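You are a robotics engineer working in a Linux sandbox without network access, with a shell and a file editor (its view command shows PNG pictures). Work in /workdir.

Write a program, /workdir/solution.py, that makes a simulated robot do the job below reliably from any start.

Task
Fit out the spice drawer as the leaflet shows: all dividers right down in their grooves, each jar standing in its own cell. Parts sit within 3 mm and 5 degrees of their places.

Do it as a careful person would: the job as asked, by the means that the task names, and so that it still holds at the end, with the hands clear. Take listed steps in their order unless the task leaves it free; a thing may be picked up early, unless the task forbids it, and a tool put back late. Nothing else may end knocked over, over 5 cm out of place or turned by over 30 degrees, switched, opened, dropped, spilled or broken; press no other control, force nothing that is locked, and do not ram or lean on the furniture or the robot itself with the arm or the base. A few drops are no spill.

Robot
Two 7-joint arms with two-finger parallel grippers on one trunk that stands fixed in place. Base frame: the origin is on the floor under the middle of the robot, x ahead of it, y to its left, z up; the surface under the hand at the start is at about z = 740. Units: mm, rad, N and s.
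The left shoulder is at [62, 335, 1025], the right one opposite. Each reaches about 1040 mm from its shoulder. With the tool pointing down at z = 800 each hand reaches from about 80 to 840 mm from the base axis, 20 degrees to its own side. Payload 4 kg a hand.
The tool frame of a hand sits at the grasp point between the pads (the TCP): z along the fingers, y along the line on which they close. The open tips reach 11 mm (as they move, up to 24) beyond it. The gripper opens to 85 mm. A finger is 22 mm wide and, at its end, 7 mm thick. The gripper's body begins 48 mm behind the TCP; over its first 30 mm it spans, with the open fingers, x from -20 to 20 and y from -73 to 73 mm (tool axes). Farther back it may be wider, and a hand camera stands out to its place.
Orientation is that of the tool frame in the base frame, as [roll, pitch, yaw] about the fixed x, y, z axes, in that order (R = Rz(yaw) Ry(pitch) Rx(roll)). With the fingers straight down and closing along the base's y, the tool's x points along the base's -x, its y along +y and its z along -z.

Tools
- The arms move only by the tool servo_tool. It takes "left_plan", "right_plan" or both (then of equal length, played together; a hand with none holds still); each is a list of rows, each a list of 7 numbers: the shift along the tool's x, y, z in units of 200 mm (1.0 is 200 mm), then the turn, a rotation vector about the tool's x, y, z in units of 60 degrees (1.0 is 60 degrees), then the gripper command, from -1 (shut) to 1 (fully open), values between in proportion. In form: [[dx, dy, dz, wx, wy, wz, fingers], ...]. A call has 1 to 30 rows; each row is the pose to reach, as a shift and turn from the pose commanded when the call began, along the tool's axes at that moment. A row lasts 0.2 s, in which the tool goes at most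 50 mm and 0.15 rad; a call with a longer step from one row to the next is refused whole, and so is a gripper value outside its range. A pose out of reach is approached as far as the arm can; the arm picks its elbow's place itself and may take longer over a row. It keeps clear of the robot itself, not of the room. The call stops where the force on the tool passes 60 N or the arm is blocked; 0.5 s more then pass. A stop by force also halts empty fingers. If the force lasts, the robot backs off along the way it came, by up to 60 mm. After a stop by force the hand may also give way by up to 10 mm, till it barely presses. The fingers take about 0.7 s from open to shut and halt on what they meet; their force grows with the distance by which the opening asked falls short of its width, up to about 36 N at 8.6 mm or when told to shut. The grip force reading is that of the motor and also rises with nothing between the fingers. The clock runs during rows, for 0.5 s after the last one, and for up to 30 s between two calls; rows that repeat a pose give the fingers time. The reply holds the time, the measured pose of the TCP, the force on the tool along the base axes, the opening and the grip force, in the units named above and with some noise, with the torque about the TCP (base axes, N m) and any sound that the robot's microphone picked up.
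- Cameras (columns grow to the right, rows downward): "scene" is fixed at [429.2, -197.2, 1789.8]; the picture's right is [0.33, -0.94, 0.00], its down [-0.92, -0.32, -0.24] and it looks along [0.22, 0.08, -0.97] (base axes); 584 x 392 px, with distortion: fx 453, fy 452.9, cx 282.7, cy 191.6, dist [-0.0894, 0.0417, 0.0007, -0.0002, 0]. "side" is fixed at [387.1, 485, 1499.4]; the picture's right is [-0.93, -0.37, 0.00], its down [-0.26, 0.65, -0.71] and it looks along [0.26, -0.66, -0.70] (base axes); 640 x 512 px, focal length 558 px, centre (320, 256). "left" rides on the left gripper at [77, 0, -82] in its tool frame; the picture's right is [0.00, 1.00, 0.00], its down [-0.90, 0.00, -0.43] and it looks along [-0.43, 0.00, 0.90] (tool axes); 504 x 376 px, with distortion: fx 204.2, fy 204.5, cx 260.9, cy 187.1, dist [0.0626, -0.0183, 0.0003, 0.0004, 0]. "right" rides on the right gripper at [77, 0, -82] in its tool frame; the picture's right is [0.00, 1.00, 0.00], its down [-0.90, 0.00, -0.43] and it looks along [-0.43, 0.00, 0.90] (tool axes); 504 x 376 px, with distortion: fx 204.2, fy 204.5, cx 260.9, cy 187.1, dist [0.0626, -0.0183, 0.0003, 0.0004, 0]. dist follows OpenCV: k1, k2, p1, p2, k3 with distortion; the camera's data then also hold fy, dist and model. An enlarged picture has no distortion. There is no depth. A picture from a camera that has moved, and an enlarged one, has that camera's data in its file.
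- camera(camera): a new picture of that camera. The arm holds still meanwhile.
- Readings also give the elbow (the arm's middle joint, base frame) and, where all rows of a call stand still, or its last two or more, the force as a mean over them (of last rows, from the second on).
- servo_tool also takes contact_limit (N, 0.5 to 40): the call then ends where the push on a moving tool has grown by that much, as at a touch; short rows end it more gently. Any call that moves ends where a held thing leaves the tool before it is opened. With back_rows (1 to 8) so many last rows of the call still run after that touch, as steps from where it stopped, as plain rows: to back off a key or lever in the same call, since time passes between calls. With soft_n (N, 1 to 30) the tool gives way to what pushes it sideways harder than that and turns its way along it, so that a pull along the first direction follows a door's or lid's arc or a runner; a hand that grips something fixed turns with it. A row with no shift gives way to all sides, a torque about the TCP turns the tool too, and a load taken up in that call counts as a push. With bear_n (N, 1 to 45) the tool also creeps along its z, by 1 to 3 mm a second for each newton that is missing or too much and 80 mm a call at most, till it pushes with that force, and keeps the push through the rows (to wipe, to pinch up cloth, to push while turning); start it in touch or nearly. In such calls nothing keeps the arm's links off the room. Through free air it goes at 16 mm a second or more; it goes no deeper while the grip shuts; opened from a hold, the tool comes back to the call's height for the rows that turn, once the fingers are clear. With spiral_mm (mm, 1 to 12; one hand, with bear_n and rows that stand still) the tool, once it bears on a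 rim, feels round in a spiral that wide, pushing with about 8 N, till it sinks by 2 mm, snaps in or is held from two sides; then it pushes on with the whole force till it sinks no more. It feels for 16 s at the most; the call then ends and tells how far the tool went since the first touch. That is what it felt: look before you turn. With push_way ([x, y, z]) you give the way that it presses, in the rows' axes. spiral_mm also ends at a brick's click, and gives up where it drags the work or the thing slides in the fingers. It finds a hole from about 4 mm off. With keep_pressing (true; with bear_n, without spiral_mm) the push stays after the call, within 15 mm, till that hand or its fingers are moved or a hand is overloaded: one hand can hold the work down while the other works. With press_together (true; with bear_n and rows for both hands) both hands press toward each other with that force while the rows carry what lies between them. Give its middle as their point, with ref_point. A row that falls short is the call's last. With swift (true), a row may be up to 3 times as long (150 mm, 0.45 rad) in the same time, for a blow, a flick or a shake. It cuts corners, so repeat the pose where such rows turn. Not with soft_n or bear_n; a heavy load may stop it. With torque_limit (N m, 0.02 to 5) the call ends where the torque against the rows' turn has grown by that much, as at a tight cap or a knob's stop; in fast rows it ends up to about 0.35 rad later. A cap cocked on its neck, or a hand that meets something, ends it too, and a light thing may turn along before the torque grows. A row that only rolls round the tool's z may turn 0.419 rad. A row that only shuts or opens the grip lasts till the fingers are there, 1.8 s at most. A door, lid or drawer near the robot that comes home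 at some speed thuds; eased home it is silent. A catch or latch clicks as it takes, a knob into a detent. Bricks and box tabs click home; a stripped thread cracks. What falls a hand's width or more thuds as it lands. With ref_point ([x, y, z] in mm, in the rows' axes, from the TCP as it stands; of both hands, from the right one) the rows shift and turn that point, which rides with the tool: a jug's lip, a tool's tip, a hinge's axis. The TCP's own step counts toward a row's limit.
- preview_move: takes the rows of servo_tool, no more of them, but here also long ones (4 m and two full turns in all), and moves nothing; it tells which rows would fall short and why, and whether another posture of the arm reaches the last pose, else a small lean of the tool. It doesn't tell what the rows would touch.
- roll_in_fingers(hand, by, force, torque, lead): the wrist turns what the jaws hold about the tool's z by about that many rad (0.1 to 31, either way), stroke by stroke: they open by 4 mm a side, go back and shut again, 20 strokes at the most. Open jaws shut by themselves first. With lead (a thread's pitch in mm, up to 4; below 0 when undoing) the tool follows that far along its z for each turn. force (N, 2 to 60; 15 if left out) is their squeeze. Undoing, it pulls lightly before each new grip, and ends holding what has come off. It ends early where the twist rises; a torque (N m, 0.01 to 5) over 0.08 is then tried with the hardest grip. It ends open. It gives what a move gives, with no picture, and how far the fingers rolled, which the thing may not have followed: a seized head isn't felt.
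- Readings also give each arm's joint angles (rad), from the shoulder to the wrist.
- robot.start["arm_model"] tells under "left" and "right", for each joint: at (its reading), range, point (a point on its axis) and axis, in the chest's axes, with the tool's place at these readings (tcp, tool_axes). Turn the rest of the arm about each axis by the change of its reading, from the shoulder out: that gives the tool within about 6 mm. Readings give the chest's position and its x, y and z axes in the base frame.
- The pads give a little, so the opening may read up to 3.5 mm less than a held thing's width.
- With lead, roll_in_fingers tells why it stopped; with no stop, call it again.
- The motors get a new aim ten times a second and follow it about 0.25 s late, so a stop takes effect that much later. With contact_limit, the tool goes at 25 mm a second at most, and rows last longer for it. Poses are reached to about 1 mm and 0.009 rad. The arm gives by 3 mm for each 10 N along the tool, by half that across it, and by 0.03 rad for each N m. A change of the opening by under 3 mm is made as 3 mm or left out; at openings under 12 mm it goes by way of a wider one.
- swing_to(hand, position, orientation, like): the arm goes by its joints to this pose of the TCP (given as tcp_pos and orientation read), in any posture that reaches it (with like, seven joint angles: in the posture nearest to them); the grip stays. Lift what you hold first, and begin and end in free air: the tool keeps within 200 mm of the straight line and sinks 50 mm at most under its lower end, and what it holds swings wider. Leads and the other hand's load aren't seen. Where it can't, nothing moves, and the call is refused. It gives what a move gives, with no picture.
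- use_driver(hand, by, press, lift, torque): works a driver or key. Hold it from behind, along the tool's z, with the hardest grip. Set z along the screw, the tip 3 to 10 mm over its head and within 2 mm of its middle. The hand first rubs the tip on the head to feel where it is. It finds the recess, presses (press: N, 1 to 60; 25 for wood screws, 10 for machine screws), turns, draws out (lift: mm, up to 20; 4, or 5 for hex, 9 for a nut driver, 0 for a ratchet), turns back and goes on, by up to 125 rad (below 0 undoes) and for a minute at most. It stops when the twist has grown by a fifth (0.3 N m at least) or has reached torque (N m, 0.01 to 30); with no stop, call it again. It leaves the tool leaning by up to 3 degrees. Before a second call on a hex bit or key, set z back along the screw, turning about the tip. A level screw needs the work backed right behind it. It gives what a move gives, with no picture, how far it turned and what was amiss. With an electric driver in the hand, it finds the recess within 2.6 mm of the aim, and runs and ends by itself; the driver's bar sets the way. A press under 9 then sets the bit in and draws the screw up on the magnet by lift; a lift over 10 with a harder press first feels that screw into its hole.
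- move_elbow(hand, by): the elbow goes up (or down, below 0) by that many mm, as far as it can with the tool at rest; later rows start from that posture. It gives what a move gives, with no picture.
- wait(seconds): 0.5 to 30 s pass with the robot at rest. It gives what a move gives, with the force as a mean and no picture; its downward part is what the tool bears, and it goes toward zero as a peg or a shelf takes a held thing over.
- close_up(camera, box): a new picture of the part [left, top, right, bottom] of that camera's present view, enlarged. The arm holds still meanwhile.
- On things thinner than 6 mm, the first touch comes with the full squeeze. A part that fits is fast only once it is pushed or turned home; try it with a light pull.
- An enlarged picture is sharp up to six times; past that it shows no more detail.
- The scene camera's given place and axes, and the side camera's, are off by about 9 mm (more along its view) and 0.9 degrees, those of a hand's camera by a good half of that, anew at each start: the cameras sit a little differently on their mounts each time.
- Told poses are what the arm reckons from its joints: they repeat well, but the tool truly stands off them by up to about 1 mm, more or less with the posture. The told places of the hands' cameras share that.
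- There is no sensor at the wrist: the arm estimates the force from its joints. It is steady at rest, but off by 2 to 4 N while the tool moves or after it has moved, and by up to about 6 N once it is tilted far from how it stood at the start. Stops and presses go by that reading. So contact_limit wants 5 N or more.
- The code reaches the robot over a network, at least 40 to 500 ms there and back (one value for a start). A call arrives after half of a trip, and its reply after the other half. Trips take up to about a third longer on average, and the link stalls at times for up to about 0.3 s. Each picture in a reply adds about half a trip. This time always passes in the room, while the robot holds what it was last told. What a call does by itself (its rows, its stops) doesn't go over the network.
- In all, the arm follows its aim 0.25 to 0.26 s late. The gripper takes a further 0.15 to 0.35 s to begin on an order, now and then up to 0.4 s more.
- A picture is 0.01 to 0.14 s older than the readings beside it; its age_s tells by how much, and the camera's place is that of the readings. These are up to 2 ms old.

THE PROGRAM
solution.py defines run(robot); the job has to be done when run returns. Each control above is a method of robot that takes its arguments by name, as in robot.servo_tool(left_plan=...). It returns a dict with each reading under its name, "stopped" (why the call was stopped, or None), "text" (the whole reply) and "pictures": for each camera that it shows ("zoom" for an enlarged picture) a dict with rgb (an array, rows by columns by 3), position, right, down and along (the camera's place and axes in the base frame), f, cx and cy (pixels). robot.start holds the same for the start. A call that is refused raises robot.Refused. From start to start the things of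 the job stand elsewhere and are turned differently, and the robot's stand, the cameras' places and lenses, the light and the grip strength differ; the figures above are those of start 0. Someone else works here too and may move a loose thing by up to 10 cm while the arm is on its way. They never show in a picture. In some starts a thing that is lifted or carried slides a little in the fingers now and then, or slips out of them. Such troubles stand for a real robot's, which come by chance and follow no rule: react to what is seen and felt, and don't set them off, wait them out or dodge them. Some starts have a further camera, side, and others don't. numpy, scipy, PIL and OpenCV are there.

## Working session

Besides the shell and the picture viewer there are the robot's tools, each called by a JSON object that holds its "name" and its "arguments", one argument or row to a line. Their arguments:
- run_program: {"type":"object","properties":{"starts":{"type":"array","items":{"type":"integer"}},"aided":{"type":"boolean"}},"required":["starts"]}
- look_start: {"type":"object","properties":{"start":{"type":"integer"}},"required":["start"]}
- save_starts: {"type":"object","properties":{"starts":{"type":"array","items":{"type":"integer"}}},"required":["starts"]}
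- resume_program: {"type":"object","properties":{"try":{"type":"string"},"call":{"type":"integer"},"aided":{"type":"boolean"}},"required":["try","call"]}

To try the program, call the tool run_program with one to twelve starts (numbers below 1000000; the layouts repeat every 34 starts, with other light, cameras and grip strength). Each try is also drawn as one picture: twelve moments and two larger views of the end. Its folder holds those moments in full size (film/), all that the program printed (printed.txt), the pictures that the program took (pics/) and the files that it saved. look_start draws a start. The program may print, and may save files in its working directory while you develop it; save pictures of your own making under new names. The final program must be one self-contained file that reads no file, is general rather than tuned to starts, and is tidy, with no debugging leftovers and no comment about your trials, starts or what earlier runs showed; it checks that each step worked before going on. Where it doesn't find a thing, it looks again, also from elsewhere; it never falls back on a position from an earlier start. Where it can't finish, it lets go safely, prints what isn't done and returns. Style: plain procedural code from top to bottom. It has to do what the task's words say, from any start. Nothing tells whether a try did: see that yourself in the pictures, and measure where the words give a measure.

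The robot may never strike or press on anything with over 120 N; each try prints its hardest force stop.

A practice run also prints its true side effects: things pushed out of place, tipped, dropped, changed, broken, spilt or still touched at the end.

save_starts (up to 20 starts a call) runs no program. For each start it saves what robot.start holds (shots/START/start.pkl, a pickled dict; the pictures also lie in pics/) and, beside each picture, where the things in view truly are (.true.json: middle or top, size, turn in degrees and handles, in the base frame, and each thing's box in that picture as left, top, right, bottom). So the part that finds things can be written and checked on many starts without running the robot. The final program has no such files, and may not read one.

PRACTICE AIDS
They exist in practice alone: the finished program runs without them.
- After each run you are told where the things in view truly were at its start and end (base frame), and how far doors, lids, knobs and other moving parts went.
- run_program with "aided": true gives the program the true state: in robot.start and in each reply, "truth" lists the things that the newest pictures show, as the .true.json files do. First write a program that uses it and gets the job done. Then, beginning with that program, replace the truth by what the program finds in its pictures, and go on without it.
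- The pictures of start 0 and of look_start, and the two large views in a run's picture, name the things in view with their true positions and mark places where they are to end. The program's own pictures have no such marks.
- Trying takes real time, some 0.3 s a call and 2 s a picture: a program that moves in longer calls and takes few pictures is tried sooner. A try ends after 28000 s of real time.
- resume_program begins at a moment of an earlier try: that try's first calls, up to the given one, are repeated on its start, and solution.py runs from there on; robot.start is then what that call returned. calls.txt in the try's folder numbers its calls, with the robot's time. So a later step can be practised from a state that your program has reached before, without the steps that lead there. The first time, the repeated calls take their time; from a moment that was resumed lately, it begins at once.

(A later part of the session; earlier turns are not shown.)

```bash
cd /workdir && cat sum.sh ev.sh sh.sh; ./sum.sh 038 200; cat dev/dbg.py
```

```text
#!/bin/sh
for r in /workdir/runs/$1_*; do echo "=== $(basename $r) $(grep -c SEATED $r/printed.txt) seated $(grep -E '^END' $r/printed.txt)"; /workdir/sh.sh $(basename $r) ${2:-170} | grep -E "^(TROUBLE|Setback|INJ|FINAL|Not|Trace|.*Error|.*MEET|SWING)"; done
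#!/bin/sh
# ev.sh RUNDIR : the events of a recovery
/workdir/sh.sh $1 ${2:-140} | grep -E "^(== |  found|  close|missing|TRO|Set|   !|INJ|FINAL|Not|Trace|.*Error|HOME|END|SEATED)" | python3 -c "
import sys,re
for l in sys.stdin:
    if re.match(r'  (found|close)',l) and l.rstrip().endswith('tilt 0'):
        e=eval(re.search(r'true (\[.*\])',l).group(1))
        if max(map(abs,e))<4: continue
    if l.startswith('==') and float(l.split()[4])<56: continue
    if l.startswith('SEATED'): print(l.split()[1][0].upper(),end=' '); continue
    if 'INHAND' in l and 'jar' in l and l.rstrip().endswith('tilt 0'): continue
    print(l,end='')
"
#!/bin/sh
grep -v "^ *$" /workdir/runs/$1/printed.txt | grep -vE "^   (pic|mv)" | sed 's/, /,/g' | cut -c1-${2:-150}
=== 038_start92 10 seated END 1285.7
INJECTED long 6 at [661.  55. 933.]
Setback: injected drop.
TROUBLE 167.4 held long
INJECTED long 17 at [612. -88. 927.]
Setback: injected drop.
TROUBLE 364.8 held long
== long right cost 179.91 tips [94.0,3.0,-28.0] hlc [84.0,15.0,-5.0] MEET [758.0,-122.0,937.0,-14.0,-6.0,47.0] [670.0,-77.0,947.0,-0.0,9.0,-43.0]
INJECTED short 3 at [ 617. -288.  934.]
Setback: injected drop.
TROUBLE 677.8 held short
Setback: a long part does not sit in its place.
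TROUBLE 1157.9 check
Setback: a long part does not sit in its place.
TROUBLE 1195.1 check
Setback: a long part does not sit in its place.
TROUBLE 1231.1 check
Setback: a long part does not sit in its place.
TROUBLE 1272.8 check
Not done: sliding the drawer back and checking it
FINAL BAD 11 l207.9/t90 l0.6 l0.6 s0.6 s0.6 s0.5 s0.5 c1.3(-1.1,0.6) m1.2(-1.1,-0.4) p1.3(-1.1,0.7) p0.8(-0.1,0.7)
=== 038_start93 11 seated END 1990.8
INJECTED long 8 at [552. -12. 932.]
Setback: injected drop.
TROUBLE 184.9 held long
INJECTED long 2 at [522. 191. 900.]
Setback: injected drop.
TROUBLE 471.0 held long
== long left cost 120.23 tips [-0.0,-11.0,-28.0] hlc [3.0,0.0,0.0] MEET [540.0,-112.0,960.0,14.0,-14.0,-45.0] [492.0,-141.0,978.0,-0.0,-0.0,43.0]
Setback: the left hand did not get through its move (stopped in row 1 (left hand): the held thing left the tool; the commanded pose is now the measured one).
TROUBLE 658.2 pass long
== long left cost 122.31 tips [14.0,-11.0,-28.0] hlc [4.0,0.0,-0.0] MEET [553.0,-108.0,957.0,14.0,-14.0,-45.0] [493.0,-140.0,978.0,-0.0,-0.0,43.0]
INJECTED short 4 at [ 600. -340.  935.]
Setback: injected drop.
TROUBLE 950.2 held short
INJECTED short 12 at [ 531. -125.  933.]
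Setback: injected drop.
TROUBLE 1171.1 held short
INJECTED short 3 at [ 595. -399.  934.]
Setback: injected drop.
TROUBLE 1381.5 held short
== short right cost 131.49 tips [27.0,11.0,-28.0] hlc [0.0,0.0,1.0] MEET [566.0,-129.0,942.0,-10.0,-11.0,46.0] [517.0,-98.0,962.0,0.0,0.0,-43.0]
Setback: the right hand did not get through its move (stopped in row 6 (right hand): the held thing left the tool; the commanded pose is now the measured one).
TROUBLE 1571.6 pass short
SWING REFUSED
== short right cost 132.08 tips [27.0,11.0,-28.0] hlc [1.0,0.0,2.0] MEET [567.0,-129.0,942.0,-10.0,-11.0,46.0] [518.0,-99.0,962.0,0.0,0.0,-43.0]
FINAL OK 11 l0.5 l0.2 l0.3 s0.1 s0.1 s0.6 s0.8 c0.7(-0.7,-0.0) m1.0(0.8,0.7) p0.6(-0.6,-0.0) p0.6(-0.2,0.6)
=== 038_start94 11 seated END 2145.5
INJECTED long 0 at [729. 195. 855.]
Setback: injected drop.
TROUBLE 253.2 held long
INJECTED short 8 at [ 727. -183.  934.]
Setback: injected drop.
TROUBLE 465.9 held short
== short right cost 177.78 tips [-54.0,3.0,-28.0] hlc [-5.0,3.0,1.0] MEET [616.0,-64.0,963.0,1.0,-11.0,46.0] [693.0,-35.0,952.0,11.0,0.0,-43.0]
INJECTED short 16 at [691. -24. 933.]
Setback: injected drop.
TROUBLE 726.5 held short
Setback: a short part is not to be seen.
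TROUBLE 973.8 survey
INJECTED short 11 at [638. -77. 934.]
Setback: injected drop.
TROUBLE 1443.9 held short
== short right cost 167.06 tips [-27.0,-20.0,-28.0] hlc [2.0,-1.0,-0.0] MEET [575.0,-75.0,947.0,109.0,-11.0,-51.0] [571.0,-12.0,957.0,-57.0,26.0,-43.0]
INJECTED short 4 at [ 683. -220.  935.]
Setback: injected drop.
TROUBLE 1700.8 held short
FINAL OK 11 l0.0 l0.0 l0.0 s0.0 s0.0 s0.0 s0.0 c0.0(0.0,0.0) m2.0(0.0,-2.0) p0.0(0.0,0.0) p0.0(0.0,0.0)
=== 038_start95 4 seated END 3006.2
INJECTED long 2 at [612. 329. 900.]
Setback: injected drop.
TROUBLE 177.8 held long
INJECTED long 2 at [663. 241. 900.]
Setback: injected drop.
TROUBLE 366.6 held long
INJECTED short 12 at [648.  19. 938.]
Setback: injected drop.
TROUBLE 594.1 held short
Setback: a short part is not to be seen.
TROUBLE 811.8 survey
INJECTED short 2 at [ 624. -201.  907.]
Setback: injected drop.
TROUBLE 1812.5 held short
INJECTED short 5 at [ 629. -134.  934.]
Setback: injected drop.
TROUBLE 1927.2 held short
Setback: the part cannot be put in as it is held.
TROUBLE 2115.3 held short
Setback: the part does not go home.
TROUBLE 2987.4 held short
Not done: short divider,short divider,mustard jar,parsley jar,chili jar,pepper jar
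FINAL BAD 11 l0.3 l0.6 l0.3 s44.6/t90 s64.0/t2 s0.5 s36.3/t90 c213.4(-213.1,-3.6) m284.0(-276.0,-65.7) p360.0(-330.7,-141.8) p442.8(-385.3,-217.8)
=== 038_start96 11 seated END 1127.1
INJECTED long 17 at [552. -18. 933.]
Setback: injected drop.
TROUBLE 196.3 held long
== long right cost 201.25 tips [-108.0,0.0,-28.0] hlc [85.0,-2.0,-3.0] MEET [511.0,-48.0,1027.0,-1.0,-13.0,40.0] [607.0,-10.0,981.0,23.0,-9.0,-43.0]
INJECTED short 0 at [ 699. -231.  866.]
Setback: injected drop.
TROUBLE 714.3 held short
FINAL OK 11 l0.5 l0.4 l0.3 s1.0 s0.5 s1.0 s1.0 c2.3(-1.4,-1.8) m1.0(0.6,-0.8) p0.4(-0.4,0.0) p0.4(-0.3,-0.1)
=== 038_start97 11 seated END 1540.8
INJECTED long 0 at [635. 228. 847.]
Setback: injected drop.
TROUBLE 290.4 held long
INJECTED short 4 at [ 729. -232.  934.]
Setback: injected drop.
TROUBLE 450.5 held short
INJECTED short 13 at [683. -77. 933.]
Setback: injected drop.
TROUBLE 753.4 held short
== short right cost 138.13 tips [40.0,17.0,-28.0] hlc [3.0,11.0,0.0] MEET [745.0,-49.0,936.0,-20.0,-2.0,45.0] [688.0,-22.0,962.0,0.0,0.0,-43.0]
INJECTED short 3 at [ 679. -228.  940.]
Setback: injected drop.
TROUBLE 1144.5 held short
Setback: the left hand did not get through its move (stopped in row 5 (left hand): the held thing left the tool; the commanded pose is now the measured one).
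TROUBLE 1383.3 held chili
FINAL OK 11 l0.5 l0.6 l0.7 s0.4 s0.4 s0.5 s0.5 c0.4(0.3,-0.2) m1.1(0.3,-1.1) p0.6(-0.6,0.1) p1.3(-0.6,1.2)

import pickle
LOG, SEEN = [], {}
def dbg(*a):
    print(*[np.round(x, 2).tolist() if isinstance(x, (np.ndarray, float, np.floating)) else x for x in a])
def six(p):
    return np.r_[p[:3, 3], np.degrees(turn_of(p))]
def dbg_move(job, hand, poses, options):
    r = job["now"]; p = told_pose(job, hand); e = inverse(poses[-1]) @ p
    extra = {k: v for k, v in r.items() if k not in job["robot"].start and "joints allow" not in k and "mean force" not in k and "stopped" not in k and k not in ("pictures", "truth")}
    dbg("   mv", hand[0], r["time"], np.round(p[:3, 3], 1), "hlc", np.round(np.degrees(angles_of(p))).astype(int), "err", np.round(p[:3, 3] - poses[-1][:3, 3], 1), np.round(turn_of(e) * 1000).astype(int), "F", r[hand + "_contact_force"], "w", r[hand + "_gripper_width"], "q", np.round(r[hand + "_joint angles"], 1), options.get("contact_limit", ""), (r["stopped"] or "")[:70], str(extra or "")[:200])
    if "truth" in r: job["truth"] = r["truth"]; dbg_track(job)
def dbg_pic(job, camera, picture, reply):
    if "truth" in reply: job["truth"] = reply["truth"]; dbg_track(job)
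    LOG.append(dict(camera=camera, pic=picture, time=job["now"]["time"], tag=job.get("tag"), truth=reply.get("truth"), mount=job["mount"].get(camera), gains=job["gains"][camera], tool={h: told_pose(job, h) for h in HANDS}, width={h: width_of(job, h) for h in HANDS}, drawer=job.get("drawer"), fitted=list(job["fitted"]), loose=list(job["loose"]), held=job.get("held"), holder=job.get("holder")))
    print("   pic", len(LOG) - 1, camera, job.get("tag"))
def dbg_final(ts):
    d = [t for t in ts if t["name"] == "spice drawer"]
    if not d: return print("FINAL no drawer")
    D = upright(*d[0]["centre"][:2], MAT_Z, np.radians(d[0]["yaw"])) @ frame((0, 20, 0))
    parts = [(t["name"].split()[0], np.array(t["centre"], float), t) for t in ts if t["name"].split()[0] in KINDS]
    def offs(D):
        return [min((apply(inverse(D), c) - middle_of(k, p) for p in places_of(k)), key=np.linalg.norm) for k, c, t in parts]
    def f(x):
        o = offs(D @ upright(x[0], x[1], 0, x[2] / 100))
        return [v[1] if k == "long" else v[0] for v, (k, c, t) in zip(o, parts) if k in LENGTH and np.linalg.norm(v) < 6] + list(x * (1, 1, 0.7))
    x = least_squares(f, np.zeros(3)).x
    o = offs(D @ upright(x[0], x[1], 0, x[2] / 100))
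    worst = max(np.linalg.norm(v) for v in o)
    print("FINAL", "OK" if len(o) == 11 and worst < 3 and max(t["tilt"] for k, c, t in parts) < 4 else "BAD", len(o), " ".join(f"{k[0]}{np.linalg.norm(v):.1f}" + (f"({v[0]:.1f},{v[1]:.1f})" if k in JARS else "") + (f"/t{t['tilt']}" if t["tilt"] else "") for v, (k, c, t) in zip(o, parts)))
def dbg_dump(job):
    if job.get("truth"): dbg_final(job["robot"].camera(camera="scene")["truth"])
    pickle.dump(LOG, open("log.pkl", "wb")); print("END", job["now"]["time"]); print(" " * 3000)
def dbg_start(job):
    if RESUMED:
        for t in job["robot"].camera(camera="scene").get("truth", []):
            if "board" in t["name"]: job["home"] = upright(*t["centre"][:2], MAT_Z); print("HOME", t["centre"])
        job["jaws"] = {h: OPEN if width_of(job, h) > 80 else width_of(job, h) for h in HANDS}
    job["truth"] = job["robot"].start.get("truth"); job["dice"] = np.random.default_rng(int(abs(job["now"]["left_tcp_pos"][0]) * 10) + SALT)
def dbg_trouble(job):
    print("TROUBLE", job["now"]["time"], job.get("tag")); pickle.dump(LOG, open("log.pkl", "wb"))
INJECT, SALT = {}, 0
def dbg_inject(job, hand, kind, above):
    key = "jar" if kind in JARS else kind
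    n = job.setdefault("count", {}); step = (key, len(job["fitted"])); n[step] = n.get(step, 0) + 1
    if n[step] == 1 and job["dice"].random() < INJECT.get(key, 0):
        poses = [job["aim"][hand]]
        for target in way_to(job, hand, above, low_road(job, hand)):
            start = poses[-1]; distance, angle = gap_between(start, target)
            turn, count = turn_of(inverse(start) @ target), int(max(distance / 35, angle / 0.12)) + 1
            for share in np.arange(1, count + 1) / count:
                poses.append(frame(share * (target[:3, 3] - start[:3, 3])) @ start @ frame(turn=share * turn))
        k = int(job["dice"].random() ** 1.5 * min(len(poses) - 1, 26)); poses = (poses[1:] + [poses[-1]] * 4)[:k + 4]; rows = []
        for i, pose in enumerate(poses):
            st = inverse(job["aim"][hand]) @ pose
            rows.append([float(v) for v in (*st[:3, 3] / 200, *turn_of(st) / (np.pi / 3), 2 * (job["jaws"][hand] if i < k else width_in(*job["held"]) + 5) / OPEN - 1)])
        job["now"] = job["robot"].servo_tool(**{hand + "_plan": rows}); job["aim"][hand] = told_pose(job, hand)
        set_jaws(job, hand, job["jaws"][hand])
        print("INJECTED", kind, k, "at", np.round(poses[k][:3, 3])); raise Setback("injected drop")
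def true_near(job, kind, c):
    ts = [t for t in job.get("truth") or [] if t["name"].startswith(kind)]
    return min(ts, key=lambda t: np.linalg.norm(t["centre"] - c), default=None)
def true_err(job, kind, pose):
    t = true_near(job, kind, middle_of(kind, pose))
    if t is None: return ""
    return "true " + str(np.round((t["centre"] - middle_of(kind, pose)) @ pose[:3, :3], 1).tolist()) + f" tilt {t['tilt']}"
def dbg_drawer(job, pose, share):
    if pose is None: return dbg("  drawer none")
    t = [t for t in job.get("truth") or [] if t["name"] == "spice drawer"]
    err = six(inverse(upright(*t[0]["centre"][:2], MAT_Z, np.radians(t[0]["yaw"])) @ frame((0, 20, 0))) @ pose) if t else ""
    dbg("  drawer", share, "vs last", np.round(six(inverse(job["drawer"]) @ pose), 1) if job["drawer"] is not None else "", "vs true", np.round(err, 1) if t else "")
def dbg_part(job, what, kind, pose, share):
    dbg(" ", what, kind, np.round(six(pose), 1), share, true_err(job, kind, pose))
def dbg_held(job, hand, kind, was, pose, kept, moved):
    dbg("  held", kind, "change", np.round(six(inverse(was) @ pose), 1), kept, moved, true_err(job, kind, pose))
def dbg_plan(job, plan):
    g = plan["grip"]
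    dbg("==", plan["kind"], plan["hand"], "cost", plan["cost"], "tips", np.round(apply(g, (0, 0, tip_depth(width_in(plan["kind"], g))))), "hlc", np.round(np.degrees(angles_of(plan["part"] @ g))), *(["MEET", *[np.round(np.r_[(plan["meeting"] @ x)[:3, 3], np.degrees(angles_of(plan["meeting"] @ x))]) for x in (g, plan["second"])]] if "meeting" in plan else []))
def dbg_seated(job, kind, place):
    dbg("SEATED", kind, job["now"]["time"], true_err(job, kind, job["drawer"] @ place))
def dbg_track(job):
    held = job.get("held")
    for t in job["truth"]:
        c = np.array(t["centre"], float)
        if held and t["name"].startswith(held[0]):
            want = told_pose(job, job["holder"]) @ held[1] @ frame((0, 0, -height_of(held[0]) / 2))
            if np.linalg.norm(want[:3, 3] - c) < 30:
                d = apply(inverse(want), c); tilt = np.degrees(np.arccos(min(1, want[2, 2])))
                if np.linalg.norm(d) > 3.5 or abs(t["tilt"] - tilt) > 2: dbg("   !INHAND", t["name"], np.round(d, 1), "tilt", t["tilt"])
                SEEN.setdefault(t["name"], []).append(c)
                continue
        old = SEEN.setdefault(t["name"], [])
        if not any(np.linalg.norm(o - c) < 3.5 for o in old):
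            if old and (("divider" not in t["name"]) or len(old) >= (3 if "long" in t["name"] else 4)): dbg("   !CHANGED", t["name"], t["centre"], "yaw", t["yaw"], "tilt", t["tilt"], t["foot_top_z"], "from", min(old, key=lambda o: np.linalg.norm(o - c)))
            old.append(c)
real_run = run
def run(robot):
    pictures = robot.start.setdefault("pictures", {})
    for hand in HANDS:
        if hand not in pictures:
            pictures[hand] = robot.camera(camera=hand)["pictures"][hand]
            RESUMED.append(1)
    real_run(robot)
RESUMED = []
```

```bash
cd /workdir && cut -c1-220 runs/038_start92/printed.txt | head -150
```

```text
   mv l 7.2 [399.8, 619.5, 1049.5] hlc [17, 6, 0] err [-0.2, -0.5, -0.5] [4, 5, -2] F [-0.6, -0.1, 0.2] w 85.3 q [-0.8, 0.3, -0.1, 1.5, -0.0, 1.2, 0.4] swing  
   mv l 8.4 [400.1, 620.3, 1050.3] hlc [17, 5, 0] err [0.1, 0.3, 0.3] [-3, -6, -2] F [-0.8, 0.0, 0.2] w 85.3 q [-0.8, 0.3, -0.1, 1.5, -0.0, 1.3, 0.4]   
   mv r 14.9 [399.8, -620.4, 1049.6] hlc [-17, 6, 0] err [-0.2, -0.4, -0.4] [3, -2, 2] F [0.0, -1.1, 0.2] w 85.3 q [-0.8, 0.3, -0.1, 1.5, -0.0, 1.3, 0.4] swing  
   mv r 16.1 [400.2, -619.4, 1050.4] hlc [-17, 6, 0] err [0.2, 0.6, 0.4] [-4, 2, 0] F [-0.6, -1.2, 0.1] w 85.3 q [-0.8, 0.3, -0.1, 1.5, -0.0, 1.2, 0.4]   
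   pic 0 scene find
  drawer 0.87 vs last  vs true [-13.8, 2.4, -3.8, 0.1, -0.1, -1.1]
   mv l 24.6 [597.8, -74.3, 980.9] hlc [0, 25, 0] err [-1.8, -0.6, 2.7] [-7, -5, -4] F [-1.6, 0.7, 0.4] w 85.3 q [0.6, 0.7, -0.3, 1.1, 0.6, 1.1, -1.1]   
   pic 1 left calib
  drawer 0.93 vs last [16.8, -2.9, -1.8, -0.2, -0.3, 0.8] vs true [2.8, -1.0, -4.3, -0.2, -0.3, -0.3]
   mv l 29.6 [592.6, -59.2, 951.9] hlc [80, 5, 0] err [-1.8, -0.2, 2.6] [4, -5, 0] F [0.0, -1.3, 0.1] w 85.3 q [0.6, 1.0, -0.2, 0.5, 0.2, 1.7, -2.1]   
   pic 2 left calib
  drawer 0.92 vs last [-1.5, 1.0, -1.7, 0.1, 0.0, 0.1] vs true [0.9, 0.3, -4.2, 0.1, 0.0, -0.2]
   mv l 34.4 [609.8, -58.3, 939.0] hlc [-10, 0, 0] err [-1.7, -0.7, 2.4] [-6, -3, 3] F [-1.3, 0.0, 0.4] w 85.3 q [0.5, 1.1, -0.4, 0.5, 0.4, 1.6, -0.5]   
   pic 3 left calib
  drawer 0.91 vs last [1.5, -2.2, -1.7, -0.1, -0.3, 0.0] vs true [2.4, -2.0, -4.2, -0.1, -0.3, -0.2]
   mv l 39.2 [657.9, -38.6, 945.4] hlc [-100, 15, 0] err [-1.6, -0.1, 2.2] [1, 7, 2] F [-0.1, -0.5, 0.6] w 85.3 q [0.3, 1.1, -0.8, 0.5, 0.5, 1.5, 1.1]   
   pic 4 left calib
  drawer 0.9 vs last [-1.4, -1.8, -1.9, -0.2, -0.1, -0.1] vs true [0.6, -3.7, -4.4, -0.2, -0.1, -0.3]
   mv l 42.1 [618.3, -10.7, 916.1] hlc [-60, 40, -1] err [-1.5, -0.1, 2.7] [-9, 4, -2] F [0.9, -3.8, 1.4] w 85.3 q [-0.1, 0.8, -0.8, 1.6, 0.3, 0.3, 0.4]   
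   pic 5 left calib
  drawer 0.94 vs last [2.8, 0.7, -1.3, -0.3, -0.3, -0.2] vs true [3.3, -2.7, -3.8, -0.3, -0.3, -0.5]
mount left [-0.82, 1.05, -3.97, -0.02, -0.27, 0.14] [666.41, -88.16, 753.77, -0.03, 0.0, -89.46] 0.74
gains [0.94, 1.0, 1.07]
   mv l 48.2 [400.1, 620.7, 1050.0] hlc [17, 5, 0] err [0.1, 0.7, 0.0] [-2, -7, 2] F [0.0, -1.6, 0.4] w 85.3 q [-1.0, 0.3, -0.4, 1.5, 0.1, 1.3, 0.3]   
   mv r 53.2 [595.1, -87.9, 978.9] hlc [0, 25, 0] err [-0.9, 0.2, -1.6] [-3, -1, -6] F [1.1, 2.2, 0.5] w 85.3 q [0.3, 0.5, -0.3, 1.6, 0.5, 0.8, -0.9]   
   pic 6 right calib
  drawer 0.94 vs last [-0.4, 3.4, -5.5, 0.3, 0.3, 0.5] vs true [0.1, 1.8, -5.7, 0.3, 0.3, 0.0]
   mv r 56.8 [665.1, -64.0, 947.5] hlc [-80, 5, 0] err [-0.1, 0.3, -1.8] [-5, 5, 0] F [-0.4, -0.8, 0.1] w 85.3 q [0.4, 1.0, -0.0, 0.5, 0.1, 1.6, -1.9]   
   pic 7 right calib
  drawer 0.93 vs last [-1.1, -2.3, -3.7, 0.3, -0.3, -0.1] vs true [-0.7, -0.9, -6.2, 0.3, -0.3, -0.1]
   mv r 61.6 [648.8, -89.7, 935.0] hlc [10, 0, 0] err [-0.3, 0.0, -1.6] [-7, 2, -1] F [0.8, -1.0, -0.8] w 85.3 q [0.3, 0.9, -0.4, 0.8, 0.3, 1.4, -0.4]   
   pic 8 right calib
  drawer 0.94 vs last [1.6, 0.5, -2.9, 0.4, 0.3, -0.0] vs true [0.5, -0.8, -5.4, 0.4, 0.3, -0.1]
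   mv r 66.4 [674.2, -132.5, 941.6] hlc [100, 15, 0] err [-0.3, 0.3, -1.6] [0, -7, -4] F [0.7, 0.2, -1.5] w 85.3 q [-0.1, 1.0, -0.8, 0.8, 0.4, 1.4, 1.3]   
   pic 9 right calib
  drawer 0.93 vs last [-1.8, 2.1, -3.7, -0.0, 0.3, 0.0] vs true [-0.9, 0.8, -6.2, -0.0, 0.3, -0.0]
   mv r 69.4 [623.6, -164.9, 912.9] hlc [60, 40, 0] err [-0.4, -0.1, -0.5] [1, 0, -3] F [2.1, 2.4, -0.7] w 85.3 q [-0.6, 0.8, -1.0, 1.7, 0.2, 0.4, 0.9]   
   pic 10 right calib
  drawer 0.92 vs last [-1.9, 1.4, -2.9, -0.0, 0.5, 0.1] vs true [-2.3, 2.2, -5.4, -0.0, 0.5, 0.1]
mount right [-1.74, -0.14, -5.94, -0.34, 0.22, -0.06] [668.01, -87.36, 753.91, 0.03, 0.0, -88.93] 0.59
gains [0.97, 1.0, 1.03]
   mv r 73.9 [400.2, -619.7, 1050.0] hlc [-17, 6, 0] err [0.2, 0.3, 0.0] [-2, -1, 0] F [0.0, -1.1, 1.2] w 85.3 q [-1.1, 0.3, -0.5, 1.5, 0.1, 1.3, 0.3]   
   mv l 77.3 [574.6, 318.9, 946.3] hlc [-51, 40, 0] err [-0.2, -1.1, 1.4] [-3, 2, -4] F [1.4, -1.8, -0.2] w 85.3 q [-1.0, 0.7, -1.0, 1.8, -0.2, 0.5, 1.3]   
   pic 11 left survey
   mv l 82.4 [573.5, 85.2, 947.7] hlc [51, 40, 0] err [-1.3, 0.0, 2.8] [-4, -5, 2] F [-2.4, 0.5, -0.2] w 85.3 q [1.4, 1.2, 1.5, 1.4, -0.6, 1.2, -1.0]   
   pic 12 left survey
   mv l 86.0 [597.7, 202.8, 997.2] hlc [0, 14, 0] err [-1.0, 0.2, 2.2] [-4, -4, 2] F [-1.0, -0.4, 1.1] w 85.3 q [0.9, 0.6, 1.1, 1.5, -0.6, 1.1, 0.2]   
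   pic 13 left survey
  found mustard [674.4, 263.1, 843.1, -0.0, 1.0, 1.6] 1.01 true [1.4, 0.9, 0.9] tilt 0
  found chili [750.5, 264.0, 843.1, 0.3, 1.2, -0.3] 1.0 true [1.4, 1.7, 0.9] tilt 0
  found parsley [584.0, 256.4, 843.4, 0.2, 0.3, -0.3] 0.98 true [1.3, 0.5, 0.6] tilt 0
  found pepper [503.9, 263.8, 843.4, -0.1, 0.5, 0.6] 0.96 true [1.5, 0.3, 0.6] tilt 0
  found long [636.3, 196.9, 810.4, 0.0, 0.0, 0.5] 0.93 true [1.7, 1.1, -0.4] tilt 0
  found long [636.7, 111.0, 810.9, -0.3, -0.1, 0.6] 0.89 true [2.3, 1.1, -0.9] tilt 0
  found long [636.2, 153.9, 810.5, -0.1, -0.1, 0.6] 0.85 true [1.7, 1.2, -0.5] tilt 0
     not short [662.5, 111.3, 811.0, -0.1, -0.2, 0.7] 0.58 true [-21.4, -399.0, -1.9] tilt 0
   mv l 105.2 [400.3, 620.9, 1051.0] hlc [17, 5, 0] err [0.3, 0.9, 1.0] [-7, -6, 7] F [0.3, -0.4, 0.2] w 85.3 q [0.0, 0.4, 1.2, 1.5, -0.5, 1.4, 0.9]   
   mv r 108.5 [575.3, -494.3, 944.3] hlc [52, 40, 0] err [0.5, 0.5, -0.6] [1, 0, -5] F [1.3, 3.0, -0.4] w 85.3 q [-1.2, 0.9, -1.0, 1.5, -0.0, 0.9, 1.4]   
   pic 14 right survey
   mv r 113.8 [575.1, -259.4, 944.0] hlc [-51, 40, 0] err [0.3, 0.6, -0.9] [2, 5, -6] F [0.7, -1.0, 3.5] w 85.3 q [1.3, 1.1, 1.6, 1.8, -0.7, 0.9, -0.6]   
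   pic 15 right survey
   mv r 117.3 [598.5, -376.8, 995.0] hlc [0, 14, 0] err [-0.2, 0.6, -0.0] [-4, 3, -7] F [-0.2, 1.5, 0.4] w 85.3 q [0.6, 0.6, 1.1, 1.6, -0.7, 1.1, 0.6]   
   pic 16 right survey
  found short [648.2, -373.8, 810.0, -0.3, 0.1, 1.1] 0.95 true [-1.1, -0.0, -0.0] tilt 0
  found short [646.8, -287.6, 810.2, -0.2, 0.2, 1.1] 0.94 true [-0.7, -0.2, -0.2] tilt 0
  found short [648.9, -416.9, 809.9, -0.3, 0.2, 1.0] 0.93 true [-0.8, 0.0, 0.1] tilt 0
  found short [647.5, -330.7, 810.3, -0.1, 0.1, 1.1] 0.89 true [-0.5, -0.2, -0.3] tilt 0
missing []
== long right cost 46.34 tips [5.0, 0.0, -30.0] hlc [1.0, 20.0, -0.0]
   mv l 137.1 [439.4, 254.1, 1109.7] hlc [-56, 49, 0] err [-0.7, 0.7, 2.2] [-3, 0, -2] F [0.9, -2.0, -0.3] w 85.3 q [1.2, -0.4, 1.3, 2.0, -0.5, 0.9, 1.4]   
   mv r 140.1 [604.2, -86.6, 961.0] hlc [0, 23, 0] err [-0.8, 0.8, -2.2] [-4, 3, -3] F [0.7, 0.8, 2.1] w 85.3 q [1.2, 0.7, 1.1, 1.6, -0.7, 0.9, 0.1]   
   pic 17 right pick long
  drawer 0.93 vs last [-0.3, -0.1, -0.4, -0.0, 0.0, 0.0] vs true [-0.5, -0.1, -0.5, -0.0, 0.0, 0.1]
   mv l 146.2 [400.1, 620.5, 1050.3] hlc [17, 6, 0] err [0.1, 0.5, 0.3] [-4, 3, 1] F [0.3, -1.1, -0.2] w 85.3 q [-0.8, 0.3, -0.1, 1.5, -0.0, 1.2, 0.4] swing  
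   mv l 147.4 [400.3, 620.1, 1049.8] hlc [17, 6, 0] err [0.3, 0.1, -0.2] [7, -4, 3] F [-0.1, 0.5, -0.1] w 85.3 q [-0.8, 0.3, -0.1, 1.5, -0.0, 1.2, 0.4]   
   mv r 149.6 [632.6, 111.3, 911.4] hlc [1, 20, -1] err [-1.2, -0.1, -2.3] [-6, 1, -4] F [-0.1, 0.5, 1.0] w 85.3 q [1.1, 1.1, 1.1, 0.9, -0.8, 1.2, -0.4]   
   pic 18 right pick long
  close long [638.7, 112.1, 810.5, -0.3, -0.1, 1.1] 0.99 true [0.3, 0.0, -0.5] tilt 0
   mv r 151.8 [632.4, 111.4, 911.6] hlc [1, 20, -1] err [-1.4, -0.0, -2.1] [-4, 3, -4] F [-0.1, 0.6, 1.0] w 17.3 q [1.1, 1.1, 1.1, 0.9, -0.8, 1.2, -0.4]   
   mv r 154.6 [634.9, 112.4, 856.1] hlc [1, 20, -1] err [-0.9, 0.1, -2.3] [-4, 0, -3] F [0.3, 1.3, 1.3] w 17.3 q [1.1, 1.1, 1.1, 1.0, -0.8, 1.1, -0.3] 15  
   mv r 155.4 [636.3, 111.9, 858.6] hlc [1, 20, 0] err [0.5, -0.4, 0.2] [6, 0, 0] F [0.1, 0.9, 0.9] w 17.3 q [1.1, 1.1, 1.1, 1.0, -0.8, 1.1, -0.3] 15  
   pic 19 right pick long
  close long [638.9, 112.3, 810.2, -0.3, 0.1, 1.1] 1.0 true [0.2, -0.2, -0.2] tilt 0
   mv r 158.6 [636.2, 112.8, 803.1] hlc [1, 20, 0] err [0.2, 0.5, 0.1] [6, 4, -1] F [-0.6, 1.6, 1.2] w 17.3 q [1.1, 1.2, 1.0, 1.0, -0.8, 1.0, -0.3] 10  
   mv r 160.4 [636.2, 112.7, 802.8] hlc [1, 20, 0] err [0.2, 0.4, -0.2] [4, 4, -2] F [-0.6, 1.3, 1.2] w 6.1 q [1.1, 1.2, 1.0, 1.0, -0.8, 1.0, -0.3]   
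   mv r 161.6 [635.9, 111.7, 827.8] hlc [1, 20, 0] err [-0.1, -0.6, -0.2] [4, 1, -1] F [0.1, -0.3, 0.7] w 6.1 q [1.1, 1.2, 1.0, 1.0, -0.8, 1.1, -0.3]   
   mv r 167.4 [679.7, 11.5, 932.6] hlc [46, 20, 0] err [0.3, -1.1, 1.2] [0, 0, 0] F [-0.1, 1.4, 0.2] w 0.0 q [0.8, 0.9, 0.8, 1.1, -0.8, 1.1, 0.8]   
   !CHANGED long divider [672.0, 74.0, 818.0] yaw 26.0 tilt 57 [753.0, 883.0] from [639.0, 111.0, 807.0]
INJECTED long 6 at [661.  55. 933.]
Setback: injected drop.
TROUBLE 167.4 held long
   mv r 168.2 [679.6, 10.4, 933.7] hlc [46, 20, 0] err [-0.1, -1.1, 0.6] [0, 0, 0] F [-0.3, 1.8, -0.1] w 0.0 q [0.8, 0.9, 0.8, 1.1, -0.8, 1.1, 0.8]   
   mv r 169.8 [679.6, 10.5, 933.8] hlc [46, 20, 0] err [-0.1, -1.0, 0.7] [0, 0, 0] F [-0.3, 1.9, 0.0] w 9.9 q [0.8, 0.9, 0.8, 1.1, -0.8, 1.1, 0.8]   
   mv r 171.2 [679.8, 11.2, 989.5] hlc [46, 20, 0] err [0.2, -0.4, 1.4] [-2, 0, 0] F [-0.6, 1.0, -0.5] w 9.9 q [0.8, 0.8, 0.8, 1.0, -0.8, 1.2, 0.7]   
   mv r 177.8 [399.3, -620.5, 1053.3] hlc [-17, 6, 0] err [-0.7, -0.5, 3.3] [-1, -2, 0] F [-0.1, -0.5, 1.7] w 85.3 q [0.1, 0.4, 1.2, 1.5, -0.5, 1.4, 0.9]   
   pic 20 scene find
  drawer 0.81 vs last [-13.4, 2.3, -3.5, -0.0, 0.2, -1.1] vs true [-13.9, 2.2, -4.0, -0.0, 0.2, -1.1]
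   mv r 183.7 [606.6, -74.7, 962.6] hlc [0, 23, 0] err [-0.4, -0.8, 1.8] [-4, -6, 0] F [-0.2, 1.4, 1.5] w 85.3 q [1.2, 0.8, 1.2, 1.5, -0.8, 1.0, 0.1]   
   pic 21 right calib
  drawer 0.87 vs last [13.4, -2.3, 1.9, -0.0, -0.0, 1.1] vs true [-0.3, -0.3, -0.6, -0.0, -0.0, 0.1]
   mv r 189.6 [399.2, -620.2, 1053.0] hlc [-17, 6, 0] err [-0.8, -0.2, 3.0] [-1, -1, 2] F [-0.9, -0.4, 2.3] w 85.3 q [0.1, 0.5, 1.3, 1.6, -0.5, 1.4, 0.9]   
   mv l 193.7 [547.0, 290.5, 943.1] hlc [-36, 40, 0] err [0.4, -0.1, -1.8] [-1, -5, 0] F [-0.5, -0.7, 0.9] w 85.3 q [-0.8, 0.4, -0.8, 2.1, -0.7, 0.3, 1.5]   
   pic 22 left survey
   mv l 198.3 [610.2, 64.7, 942.1] hlc [67, 40, 0] err [0.3, 0.3, -2.8] [6, 0, 0] F [-4.3, 1.4, 0.5] w 85.3 q [0.7, 1.0, -0.2, 0.8, -2.4, -1.6, 1.1]   
   pic 23 left survey
   mv l 200.6 [500.1, 200.4, 1018.1] hlc [67, 40, 0] err [0.1, 0.4, -1.9] [2, -2, 1] F [-1.3, -0.2, 0.2] w 85.3 q [0.6, 0.5, -0.2, 1.5, -2.4, -1.5, 1.0]   
   mv l 209.3 [399.7, 620.4, 1050.4] hlc [17, 6, 0] err [-0.3, 0.4, 0.4] [-1, 5, -4] F [0.1, -0.2, 1.3] w 85.3 q [-0.8, 0.3, -0.1, 1.5, -0.0, 1.2, 0.4] swing  
   mv l 213.4 [599.2, 182.4, 993.2] hlc [15, 14, 0] err [-2.0, -1.5, -1.8] [0, -4, 6] F [-1.4, 0.2, 1.2] w 85.3 q [0.2, 0.5, -0.3, 1.4, 0.3, 1.1, -0.8]   
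   pic 24 left survey
  found mustard [674.7, 263.0, 843.1, -0.2, 0.7, 0.7] 1.0 true [0.9, 1.1, 1.0] tilt 0
  found pepper [504.3, 264.5, 842.4, -0.5, 0.8, 1.8] 0.97 true [1.3, -0.2, 1.6] tilt 0
  found long [636.8, 196.5, 810.2, -0.3, 0.1, 0.4] 0.92 true [1.3, 1.6, -0.2] tilt 0
  found parsley [584.3, 256.5, 842.8, 0.3, 0.4, 2.7] 0.92 true [1.1, 0.3, 1.2] tilt 0
  found chili [751.1, 264.1, 842.7, -0.2, 0.7, 6.5] 0.9 true [0.7, 2.0, 1.3] tilt 0
  found long [636.8, 153.0, 810.3, 0.0, 0.1, 0.8] 0.87 true [1.2, 0.9, -0.2] tilt 0
     not short [620.5, 303.9, 810.2, 1.8, -0.5, 0.4] 0.46 true [21.1, -592.7, 18.0] tilt 0
   mv l 232.1 [400.4, 619.9, 1049.4] hlc [17, 6, 0] err [0.4, -0.1, -0.6] [1, -2, 7] F [-0.3, -0.8, 0.4] w 85.3 q [-0.8, 0.3, -0.1, 1.5, -0.0, 1.2, 0.4]   
   mv r 235.1 [546.1, -466.4, 947.2] hlc [36, 40, 0] err [-0.5, -1.0, 2.3] [0, 0, 2] F [0.0, 2.8, 1.3] w 85.3 q [-0.2, 0.5, 0.7, 1.9, -1.2, 1.1, 2.1]   
   pic 25 right survey
   mv r 239.6 [609.2, -239.9, 946.4] hlc [-67, 40, 0] err [-0.7, -0.7, 1.5] [-4, 0, -1] F [0.5, -4.0, 4.4] w 85.3 q [0.6, 0.7, 0.1, 1.4, -2.5, -1.2, 1.2]   
   pic 26 right survey
   mv r 241.5 [499.2, -239.9, 1022.0] hlc [-67, 40, 0] err [-0.8, -0.7, 2.0] [-3, 0, -3] F [1.6, -0.6, 2.8] w 85.3 q [0.7, 0.4, 0.1, 1.6, -2.5, -1.3, 1.1]   
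   mv r 250.6 [400.0, -619.8, 1050.2] hlc [-17, 6, 0] err [0.0, 0.2, 0.2] [-1, 2, 0] F [-0.1, 1.2, 1.2] w 85.3 q [-0.8, 0.3, -0.1, 1.5, -0.0, 1.2, 0.4] swing  
   mv r 254.0 [601.6, -358.8, 994.5] hlc [-15, 14, 0] err [0.4, -0.1, -0.5] [1, -1, -3] F [0.1, -0.3, 0.9] w 85.3 q [-0.1, 0.4, -0.2, 1.5, 0.2, 1.0, -0.4]   
   pic 27 right survey
  found short [648.1, -373.9, 810.6, 0.1, 0.2, 1.0] 0.94 true [-1.0, -0.1, -0.6] tilt 0
  found short [646.6, -287.9, 810.7, 0.0, 0.1, 1.1] 0.93 true [-0.6, -0.1, -0.7] tilt 0
  found short [649.0, -417.0, 810.5, -0.2, 0.1, 1.1] 0.93 true [-0.9, 0.1, -0.5] tilt 0
  found short [647.2, -330.9, 810.7, -0.1, 0.1, 1.1] 0.91 true [-0.1, -0.0, -0.7] tilt 0
     not long [811.9, -343.0, 810.4, 1.4, -0.9, -88.7] 0.47 true [-420.1, -130.3, 36.4] tilt 57
   mv l 274.3 [438.7, 253.0, 1106.6] hlc [-56, 48, 0] err [-1.0, -0.4, -0.4] [-9, -7, 0] F [0.2, -2.2, 0.9] w 85.3 q [-0.6, -0.0, -0.2, 2.0, -0.9, 1.2, 1.8]   
   mv r 277.2 [604.4, -87.1, 962.6] hlc [0, 23, 0] err [-0.3, 0.2, -0.1] [-2, 0, 0] F [0.0, -1.0, 2.1] w 85.3 q [0.4, 0.5, -0.2, 1.5, 0.4, 0.8, -0.8]   
   pic 28 right survey
  drawer 0.85 vs last [-0.1, 0.4, 0.7, 0.0, 0.0, 0.0] vs true [-0.4, 0.0, 0.1, 0.0, 0.0, 0.1]
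   pic 29 left survey
  drawer 0.83 vs last [2.3, -4.0, -0.3, -0.0, 0.0, -0.6] vs true [2.0, -4.0, -0.2, -0.0, 0.0, -0.5]
  misfit long [-1.41, 1.93, -0.19, 0.01, 0.85, 0.22] 0.5 true [-159.9, -48.3, 21.7] tilt 57
missing []
== long left cost 31.4 tips [5.0, 0.0, -30.0] hlc [1.0, 20.0, 0.0]
   mv r 284.9 [452.6, -436.7, 1107.4] hlc [58, 49, 0] err [-0.5, -0.3, -0.3] [-3, 2, 2] F [1.2, 3.0, 0.7] w 85.3 q [-1.7, 0.8, -1.6, 1.7, 0.0, 1.2, 1.2]   
   mv l 289.7 [400.2, 619.7, 1049.6] hlc [17, 6, 0] err [0.2, -0.3, -0.4] [3, 1, 3] F [-0.4, -0.2, 1.0] w 85.3 q [-0.8, 0.3, -0.1, 1.5, -0.0, 1.2, 0.4] swing  
   mv l 295.7 [606.4, -87.0, 966.6] hlc [1, 23, 0] err [1.3, 0.3, 3.2] [-2, 0, -8] F [-0.7, -1.6, 0.2] w 85.3 q [0.6, 0.8, -0.3, 1.0, 0.6, 1.1, -1.0]   
   pic 30 left pick long
  drawer 0.82 vs last [1.0, -1.6, -0.5, -0.1, -0.0, -0.5] vs true [0.6, -1.6, -0.5, -0.1, -0.0, -0.4]
   mv l 299.2 [635.0, 153.6, 915.0] hlc [1, 20, 0] err [1.0, 0.6, 1.9] [-6, -1, -5] F [-0.4, -1.8, 0.5] w 85.3 q [0.1, 0.6, -0.4, 1.5, 0.5, 0.8, -0.7]   
   pic 31 left pick long
  close long [637.1, 154.0, 811.1, 0.0, 0.2, 0.9] 0.89 true [1.0, -0.0, -1.1] tilt 0
   mv l 301.4 [635.1, 153.2, 915.0] hlc [1, 20, 0] err [1.1, 0.2, 1.9] [-7, -1, -3] F [-0.4, -2.1, 0.3] w 17.3 q [0.1, 0.6, -0.4, 1.5, 0.5, 0.8, -0.7]   
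   mv l 304.2 [635.2, 153.7, 860.9] hlc [1, 20, 0] err [0.9, -0.2, 2.0] [-7, 1, -2] F [-0.2, -0.5, 1.9] w 17.3 q [0.2, 0.7, -0.3, 1.6, 0.6, 0.6, -0.8] 15  
   mv l 305.0 [633.6, 154.7, 859.1] hlc [1, 20, 0] err [-0.7, 0.8, 0.2] [4, -1, -1] F [0.2, -0.7, 1.7] w 17.3 q [0.2, 0.7, -0.3, 1.6, 0.6, 0.6, -0.8] 15  
```

```bash
cd /workdir && grep -n -B12 -A8 "misfit" src/d_find.py | head -60; python3 - <<'E'
import re,glob,collections,numpy as np
rows=collections.defaultdict(list)
for f in sorted(glob.glob('runs/0[23]*/printed.txt')):
    for l in open(f,errors='ignore'):
        m=re.match(r'\s+misfit (\w+) (\[.*?\]) ([\d.]+) true (\[.*?\])',l)
        if m:
            k=m.group(1); e=np.array(eval(m.group(4))); off=np.array(eval(m.group(2)))
            rows[('jar' if k not in('long','short') else k, bool(np.abs(e).max()<4))].append((float(m.group(3)),f.split('/')[1],off[:3].tolist(),e.tolist()))
for k,v in sorted(rows.items()):
    m=np.array([r[0] for r in v])
    print(k,len(v),np.round(np.percentile(m,[0,0.5,1,2,5,25,50,75,95,98,99,100]),2))
    v.sort(key=lambda r:r[0])
    for r in (v[:8] if k[1] else v[-8:]): print('    ',r)
E
```

```text
237-    return views
238-
239-
240-def pose_in_place(job, views, kind, place):
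241-    """A part's pose relative to its place, from what stands out of the drawer; None if it doesn't show there."""
242-    model, want = model_of(kind), job["drawer"] @ place
243-    model["edges"] = model["edges"][model["edges"][:, 0, 2] > (-25 if kind in JARS else -1)]
244-    hidden = drawer_boxes(job["drawer"]) + [part_box(name, job["drawer"] @ seat) for name, seat in job["fitted"]
245-                                            if not np.allclose(seat, place)]
246-    slack = (2, 2, 3, 0.003, 0.003, 0.003) if kind in JARS else (0.5, 0.5, 3, 0.003, 0.02, 0.003)
247-    play = (-1.5, 1.5) if kind in JARS else 0
248-    pose, merit = fits_among(views, model, want @ grid(play, play, (-1.5, 1.5), 0, 0, 0), slack, hidden)[0]
249:    dbg("  misfit", kind, six(inverse(want) @ pose), merit, true_err(job, kind, pose))  #DBG
250-    return inverse(want) @ pose if merit > 0.5 else None
251-
252-
253-def is_seated(job, views, kind, place):
254-    offset, ends = pose_in_place(job, views, kind, place), [(end * LENGTH.get(kind, 0) / 2, 0, 0) for end in (-1, 1)]
255-    return offset is not None and np.abs(apply(offset, ends) - ends).max() < SEATED
256-
257-
('jar', False) 39 [0.07 0.07 0.07 0.08 0.08 0.1  0.11 0.27 0.82 0.84 0.87 0.9 ]
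     (0.59, '031_start77', [1.26, 1.54, 4.27], [2.1, -3.6, -6.8])
     (0.6, '021_start41', [0.2, 0.19, 5.03], [2.2, 0.1, -6.1])
     (0.69, '024_start50', [-1.42, 2.65, 4.65], [0.1, -4.2, -3.1])
     (0.74, '024_start62', [1.0, 1.64, -3.47], [-0.5, -1.9, 4.0])
     (0.78, '021_start48', [0.77, 1.7, -2.49], [-1.3, -2.1, 4.7])
     (0.82, '021_start48', [1.38, 1.45, -2.26], [-1.7, -2.3, 4.8])
     (0.82, '021_start48', [-0.15, 0.86, -1.76], [0.1, -2.0, 4.0])
     (0.9, '035_start81', [1.38, 2.33, -3.77], [-0.4, -1.5, 4.9])
('jar', True) 585 [0.49 0.57 0.64 0.7  0.72 0.81 0.86 0.91 0.95 0.96 0.97 1.  ]
     (0.49, '021_start48', [0.92, 1.45, -0.48], [-0.3, -1.4, 3.0])
     (0.54, '021_start48', [0.21, 1.29, -0.19], [-1.0, -0.9, 2.4])
     (0.56, '028_start65', [1.59, -1.44, -0.4], [3.1, -0.5, -2.1])
     (0.57, '021_start48', [0.31, 1.14, 0.14], [0.8, -1.7, 0.2])
     (0.62, '021_start49', [0.05, -1.13, 0.11], [-0.2, -0.6, 0.3])
     (0.62, '038_start92', [-1.38, -0.77, -1.03], [0.9, 0.0, -0.6])
     (0.64, '021_start47', [0.99, 2.07, -1.89], [1.6, 0.2, 3.2])
     (0.65, '030_start70', [-0.49, -0.74, -0.34], [0.2, -0.2, 1.1])
('long', False) 161 [0.13 0.14 0.15 0.16 0.17 0.23 0.3  0.36 0.46 0.49 0.49 0.5 ]
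     (0.46, '031_start74', [-0.0, -0.72, 1.22], [0.4, 55.7, -1.0])
     (0.47, '038_start93', [-0.66, 0.54, -1.51], [-0.1, 54.4, 2.1])
     (0.48, '025_start58', [-0.02, 0.04, 2.37], [-7.4, -1.0, 29.7])
     (0.48, '030_start68', [1.46, -0.09, 1.31], [4.0, -0.7, 50.0])
     (0.49, '030_start67', [1.54, 1.66, 1.73], [-0.7, 24.3, 36.8])
     (0.49, '036_start89', [-0.58, -0.63, 3.01], [5.8, 104.7, 28.9])
     (0.5, '025_start58', [-1.28, -0.47, 1.71], [-199.0, -80.0, -6.0])
     (0.5, '038_start92', [-1.41, 1.93, -0.19], [-159.9, -48.3, 21.7])
('long', True) 275 [0.72 0.78 0.81 0.83 0.85 0.88 0.91 0.96 1.   1.   1.   1.  ]
     (0.72, '037_start91', [0.12, 0.02, 1.4], [0.6, -0.5, -1.4])
     (0.77, '029_start59', [0.11, 0.02, 0.93], [-0.5, 0.1, 1.6])
     (0.81, '025_start58', [-0.29, -0.31, 1.41], [0.9, -2.0, -1.2])
     (0.81, '025_start60', [-0.21, 0.43, 0.74], [-0.6, 0.0, 1.1])
     (0.82, '021_start47', [0.49, -0.42, 1.25], [-0.5, -0.0, 0.6])
     (0.83, '030_start67', [-0.17, -0.12, 0.68], [0.0, 0.6, 1.4])
     (0.83, '035_start85', [0.07, 0.03, 1.64], [0.1, 0.1, -1.3])
     (0.83, '038_start97', [-0.03, 0.35, 0.72], [0.8, -0.4, -0.3])
('short', False) 187 [0.   0.07 0.1  0.12 0.15 0.26 0.33 0.38 0.46 0.54 0.6  0.78]
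     (0.5, '030_start68', [-0.0, 1.05, 1.05], [-230.6, 26.0, -11.9])
     (0.52, '038_start94', [-0.0, 0.02, -0.55], [-1.6, 53.8, 0.9])
     (0.52, '038_start95', [-0.0, 0.57, -0.11], [-5.0, 38.7, 33.7])
     (0.53, '036_start86', [-0.0, -0.27, 0.74], [7.6, -34.7, 33.8])
     (0.56, '038_start95', [0.0, 0.14, 3.72], [-4.0, 6.2, 55.4])
     (0.57, '038_start95', [0.01, 1.46, 3.14], [-4.9, -16.1, 30.2])
     (0.78, '031_start75', [-0.0, 0.93, 0.18], [3.6, -21.1, 33.6])
     (0.78, '031_start75', [-0.0, 1.14, 0.39], [3.5, -21.7, 33.3])
('short', True) 345 [0.75 0.84 0.85 0.87 0.88 0.91 0.93 0.94 0.97 0.97 0.98 0.99]
     (0.75, '035_start80', [0.0, -0.14, 0.56], [0.2, 0.4, -0.2])
     (0.83, '030_start70', [0.0, -0.13, 0.45], [-0.7, -1.3, 2.0])
     (0.84, '035_start84', [-0.0, -0.14, 1.21], [0.4, 0.6, -0.3])
     (0.85, '021_start46', [0.0, 0.13, 0.5], [0.7, 0.2, 0.7])
     (0.86, '028_start65', [-0.0, 0.15, 0.69], [0.1, -0.1, 1.2])
     (0.86, '036_start90', [-0.0, 0.01, 1.07], [0.7, 0.9, -1.2])
     (0.87, '024_start55', [-0.0, -0.23, 1.01], [0.4, 0.6, -0.3])
     (0.87, '024_start62', [0.0, 0.49, 0.98], [2.3, -2.6, -0.6])
```

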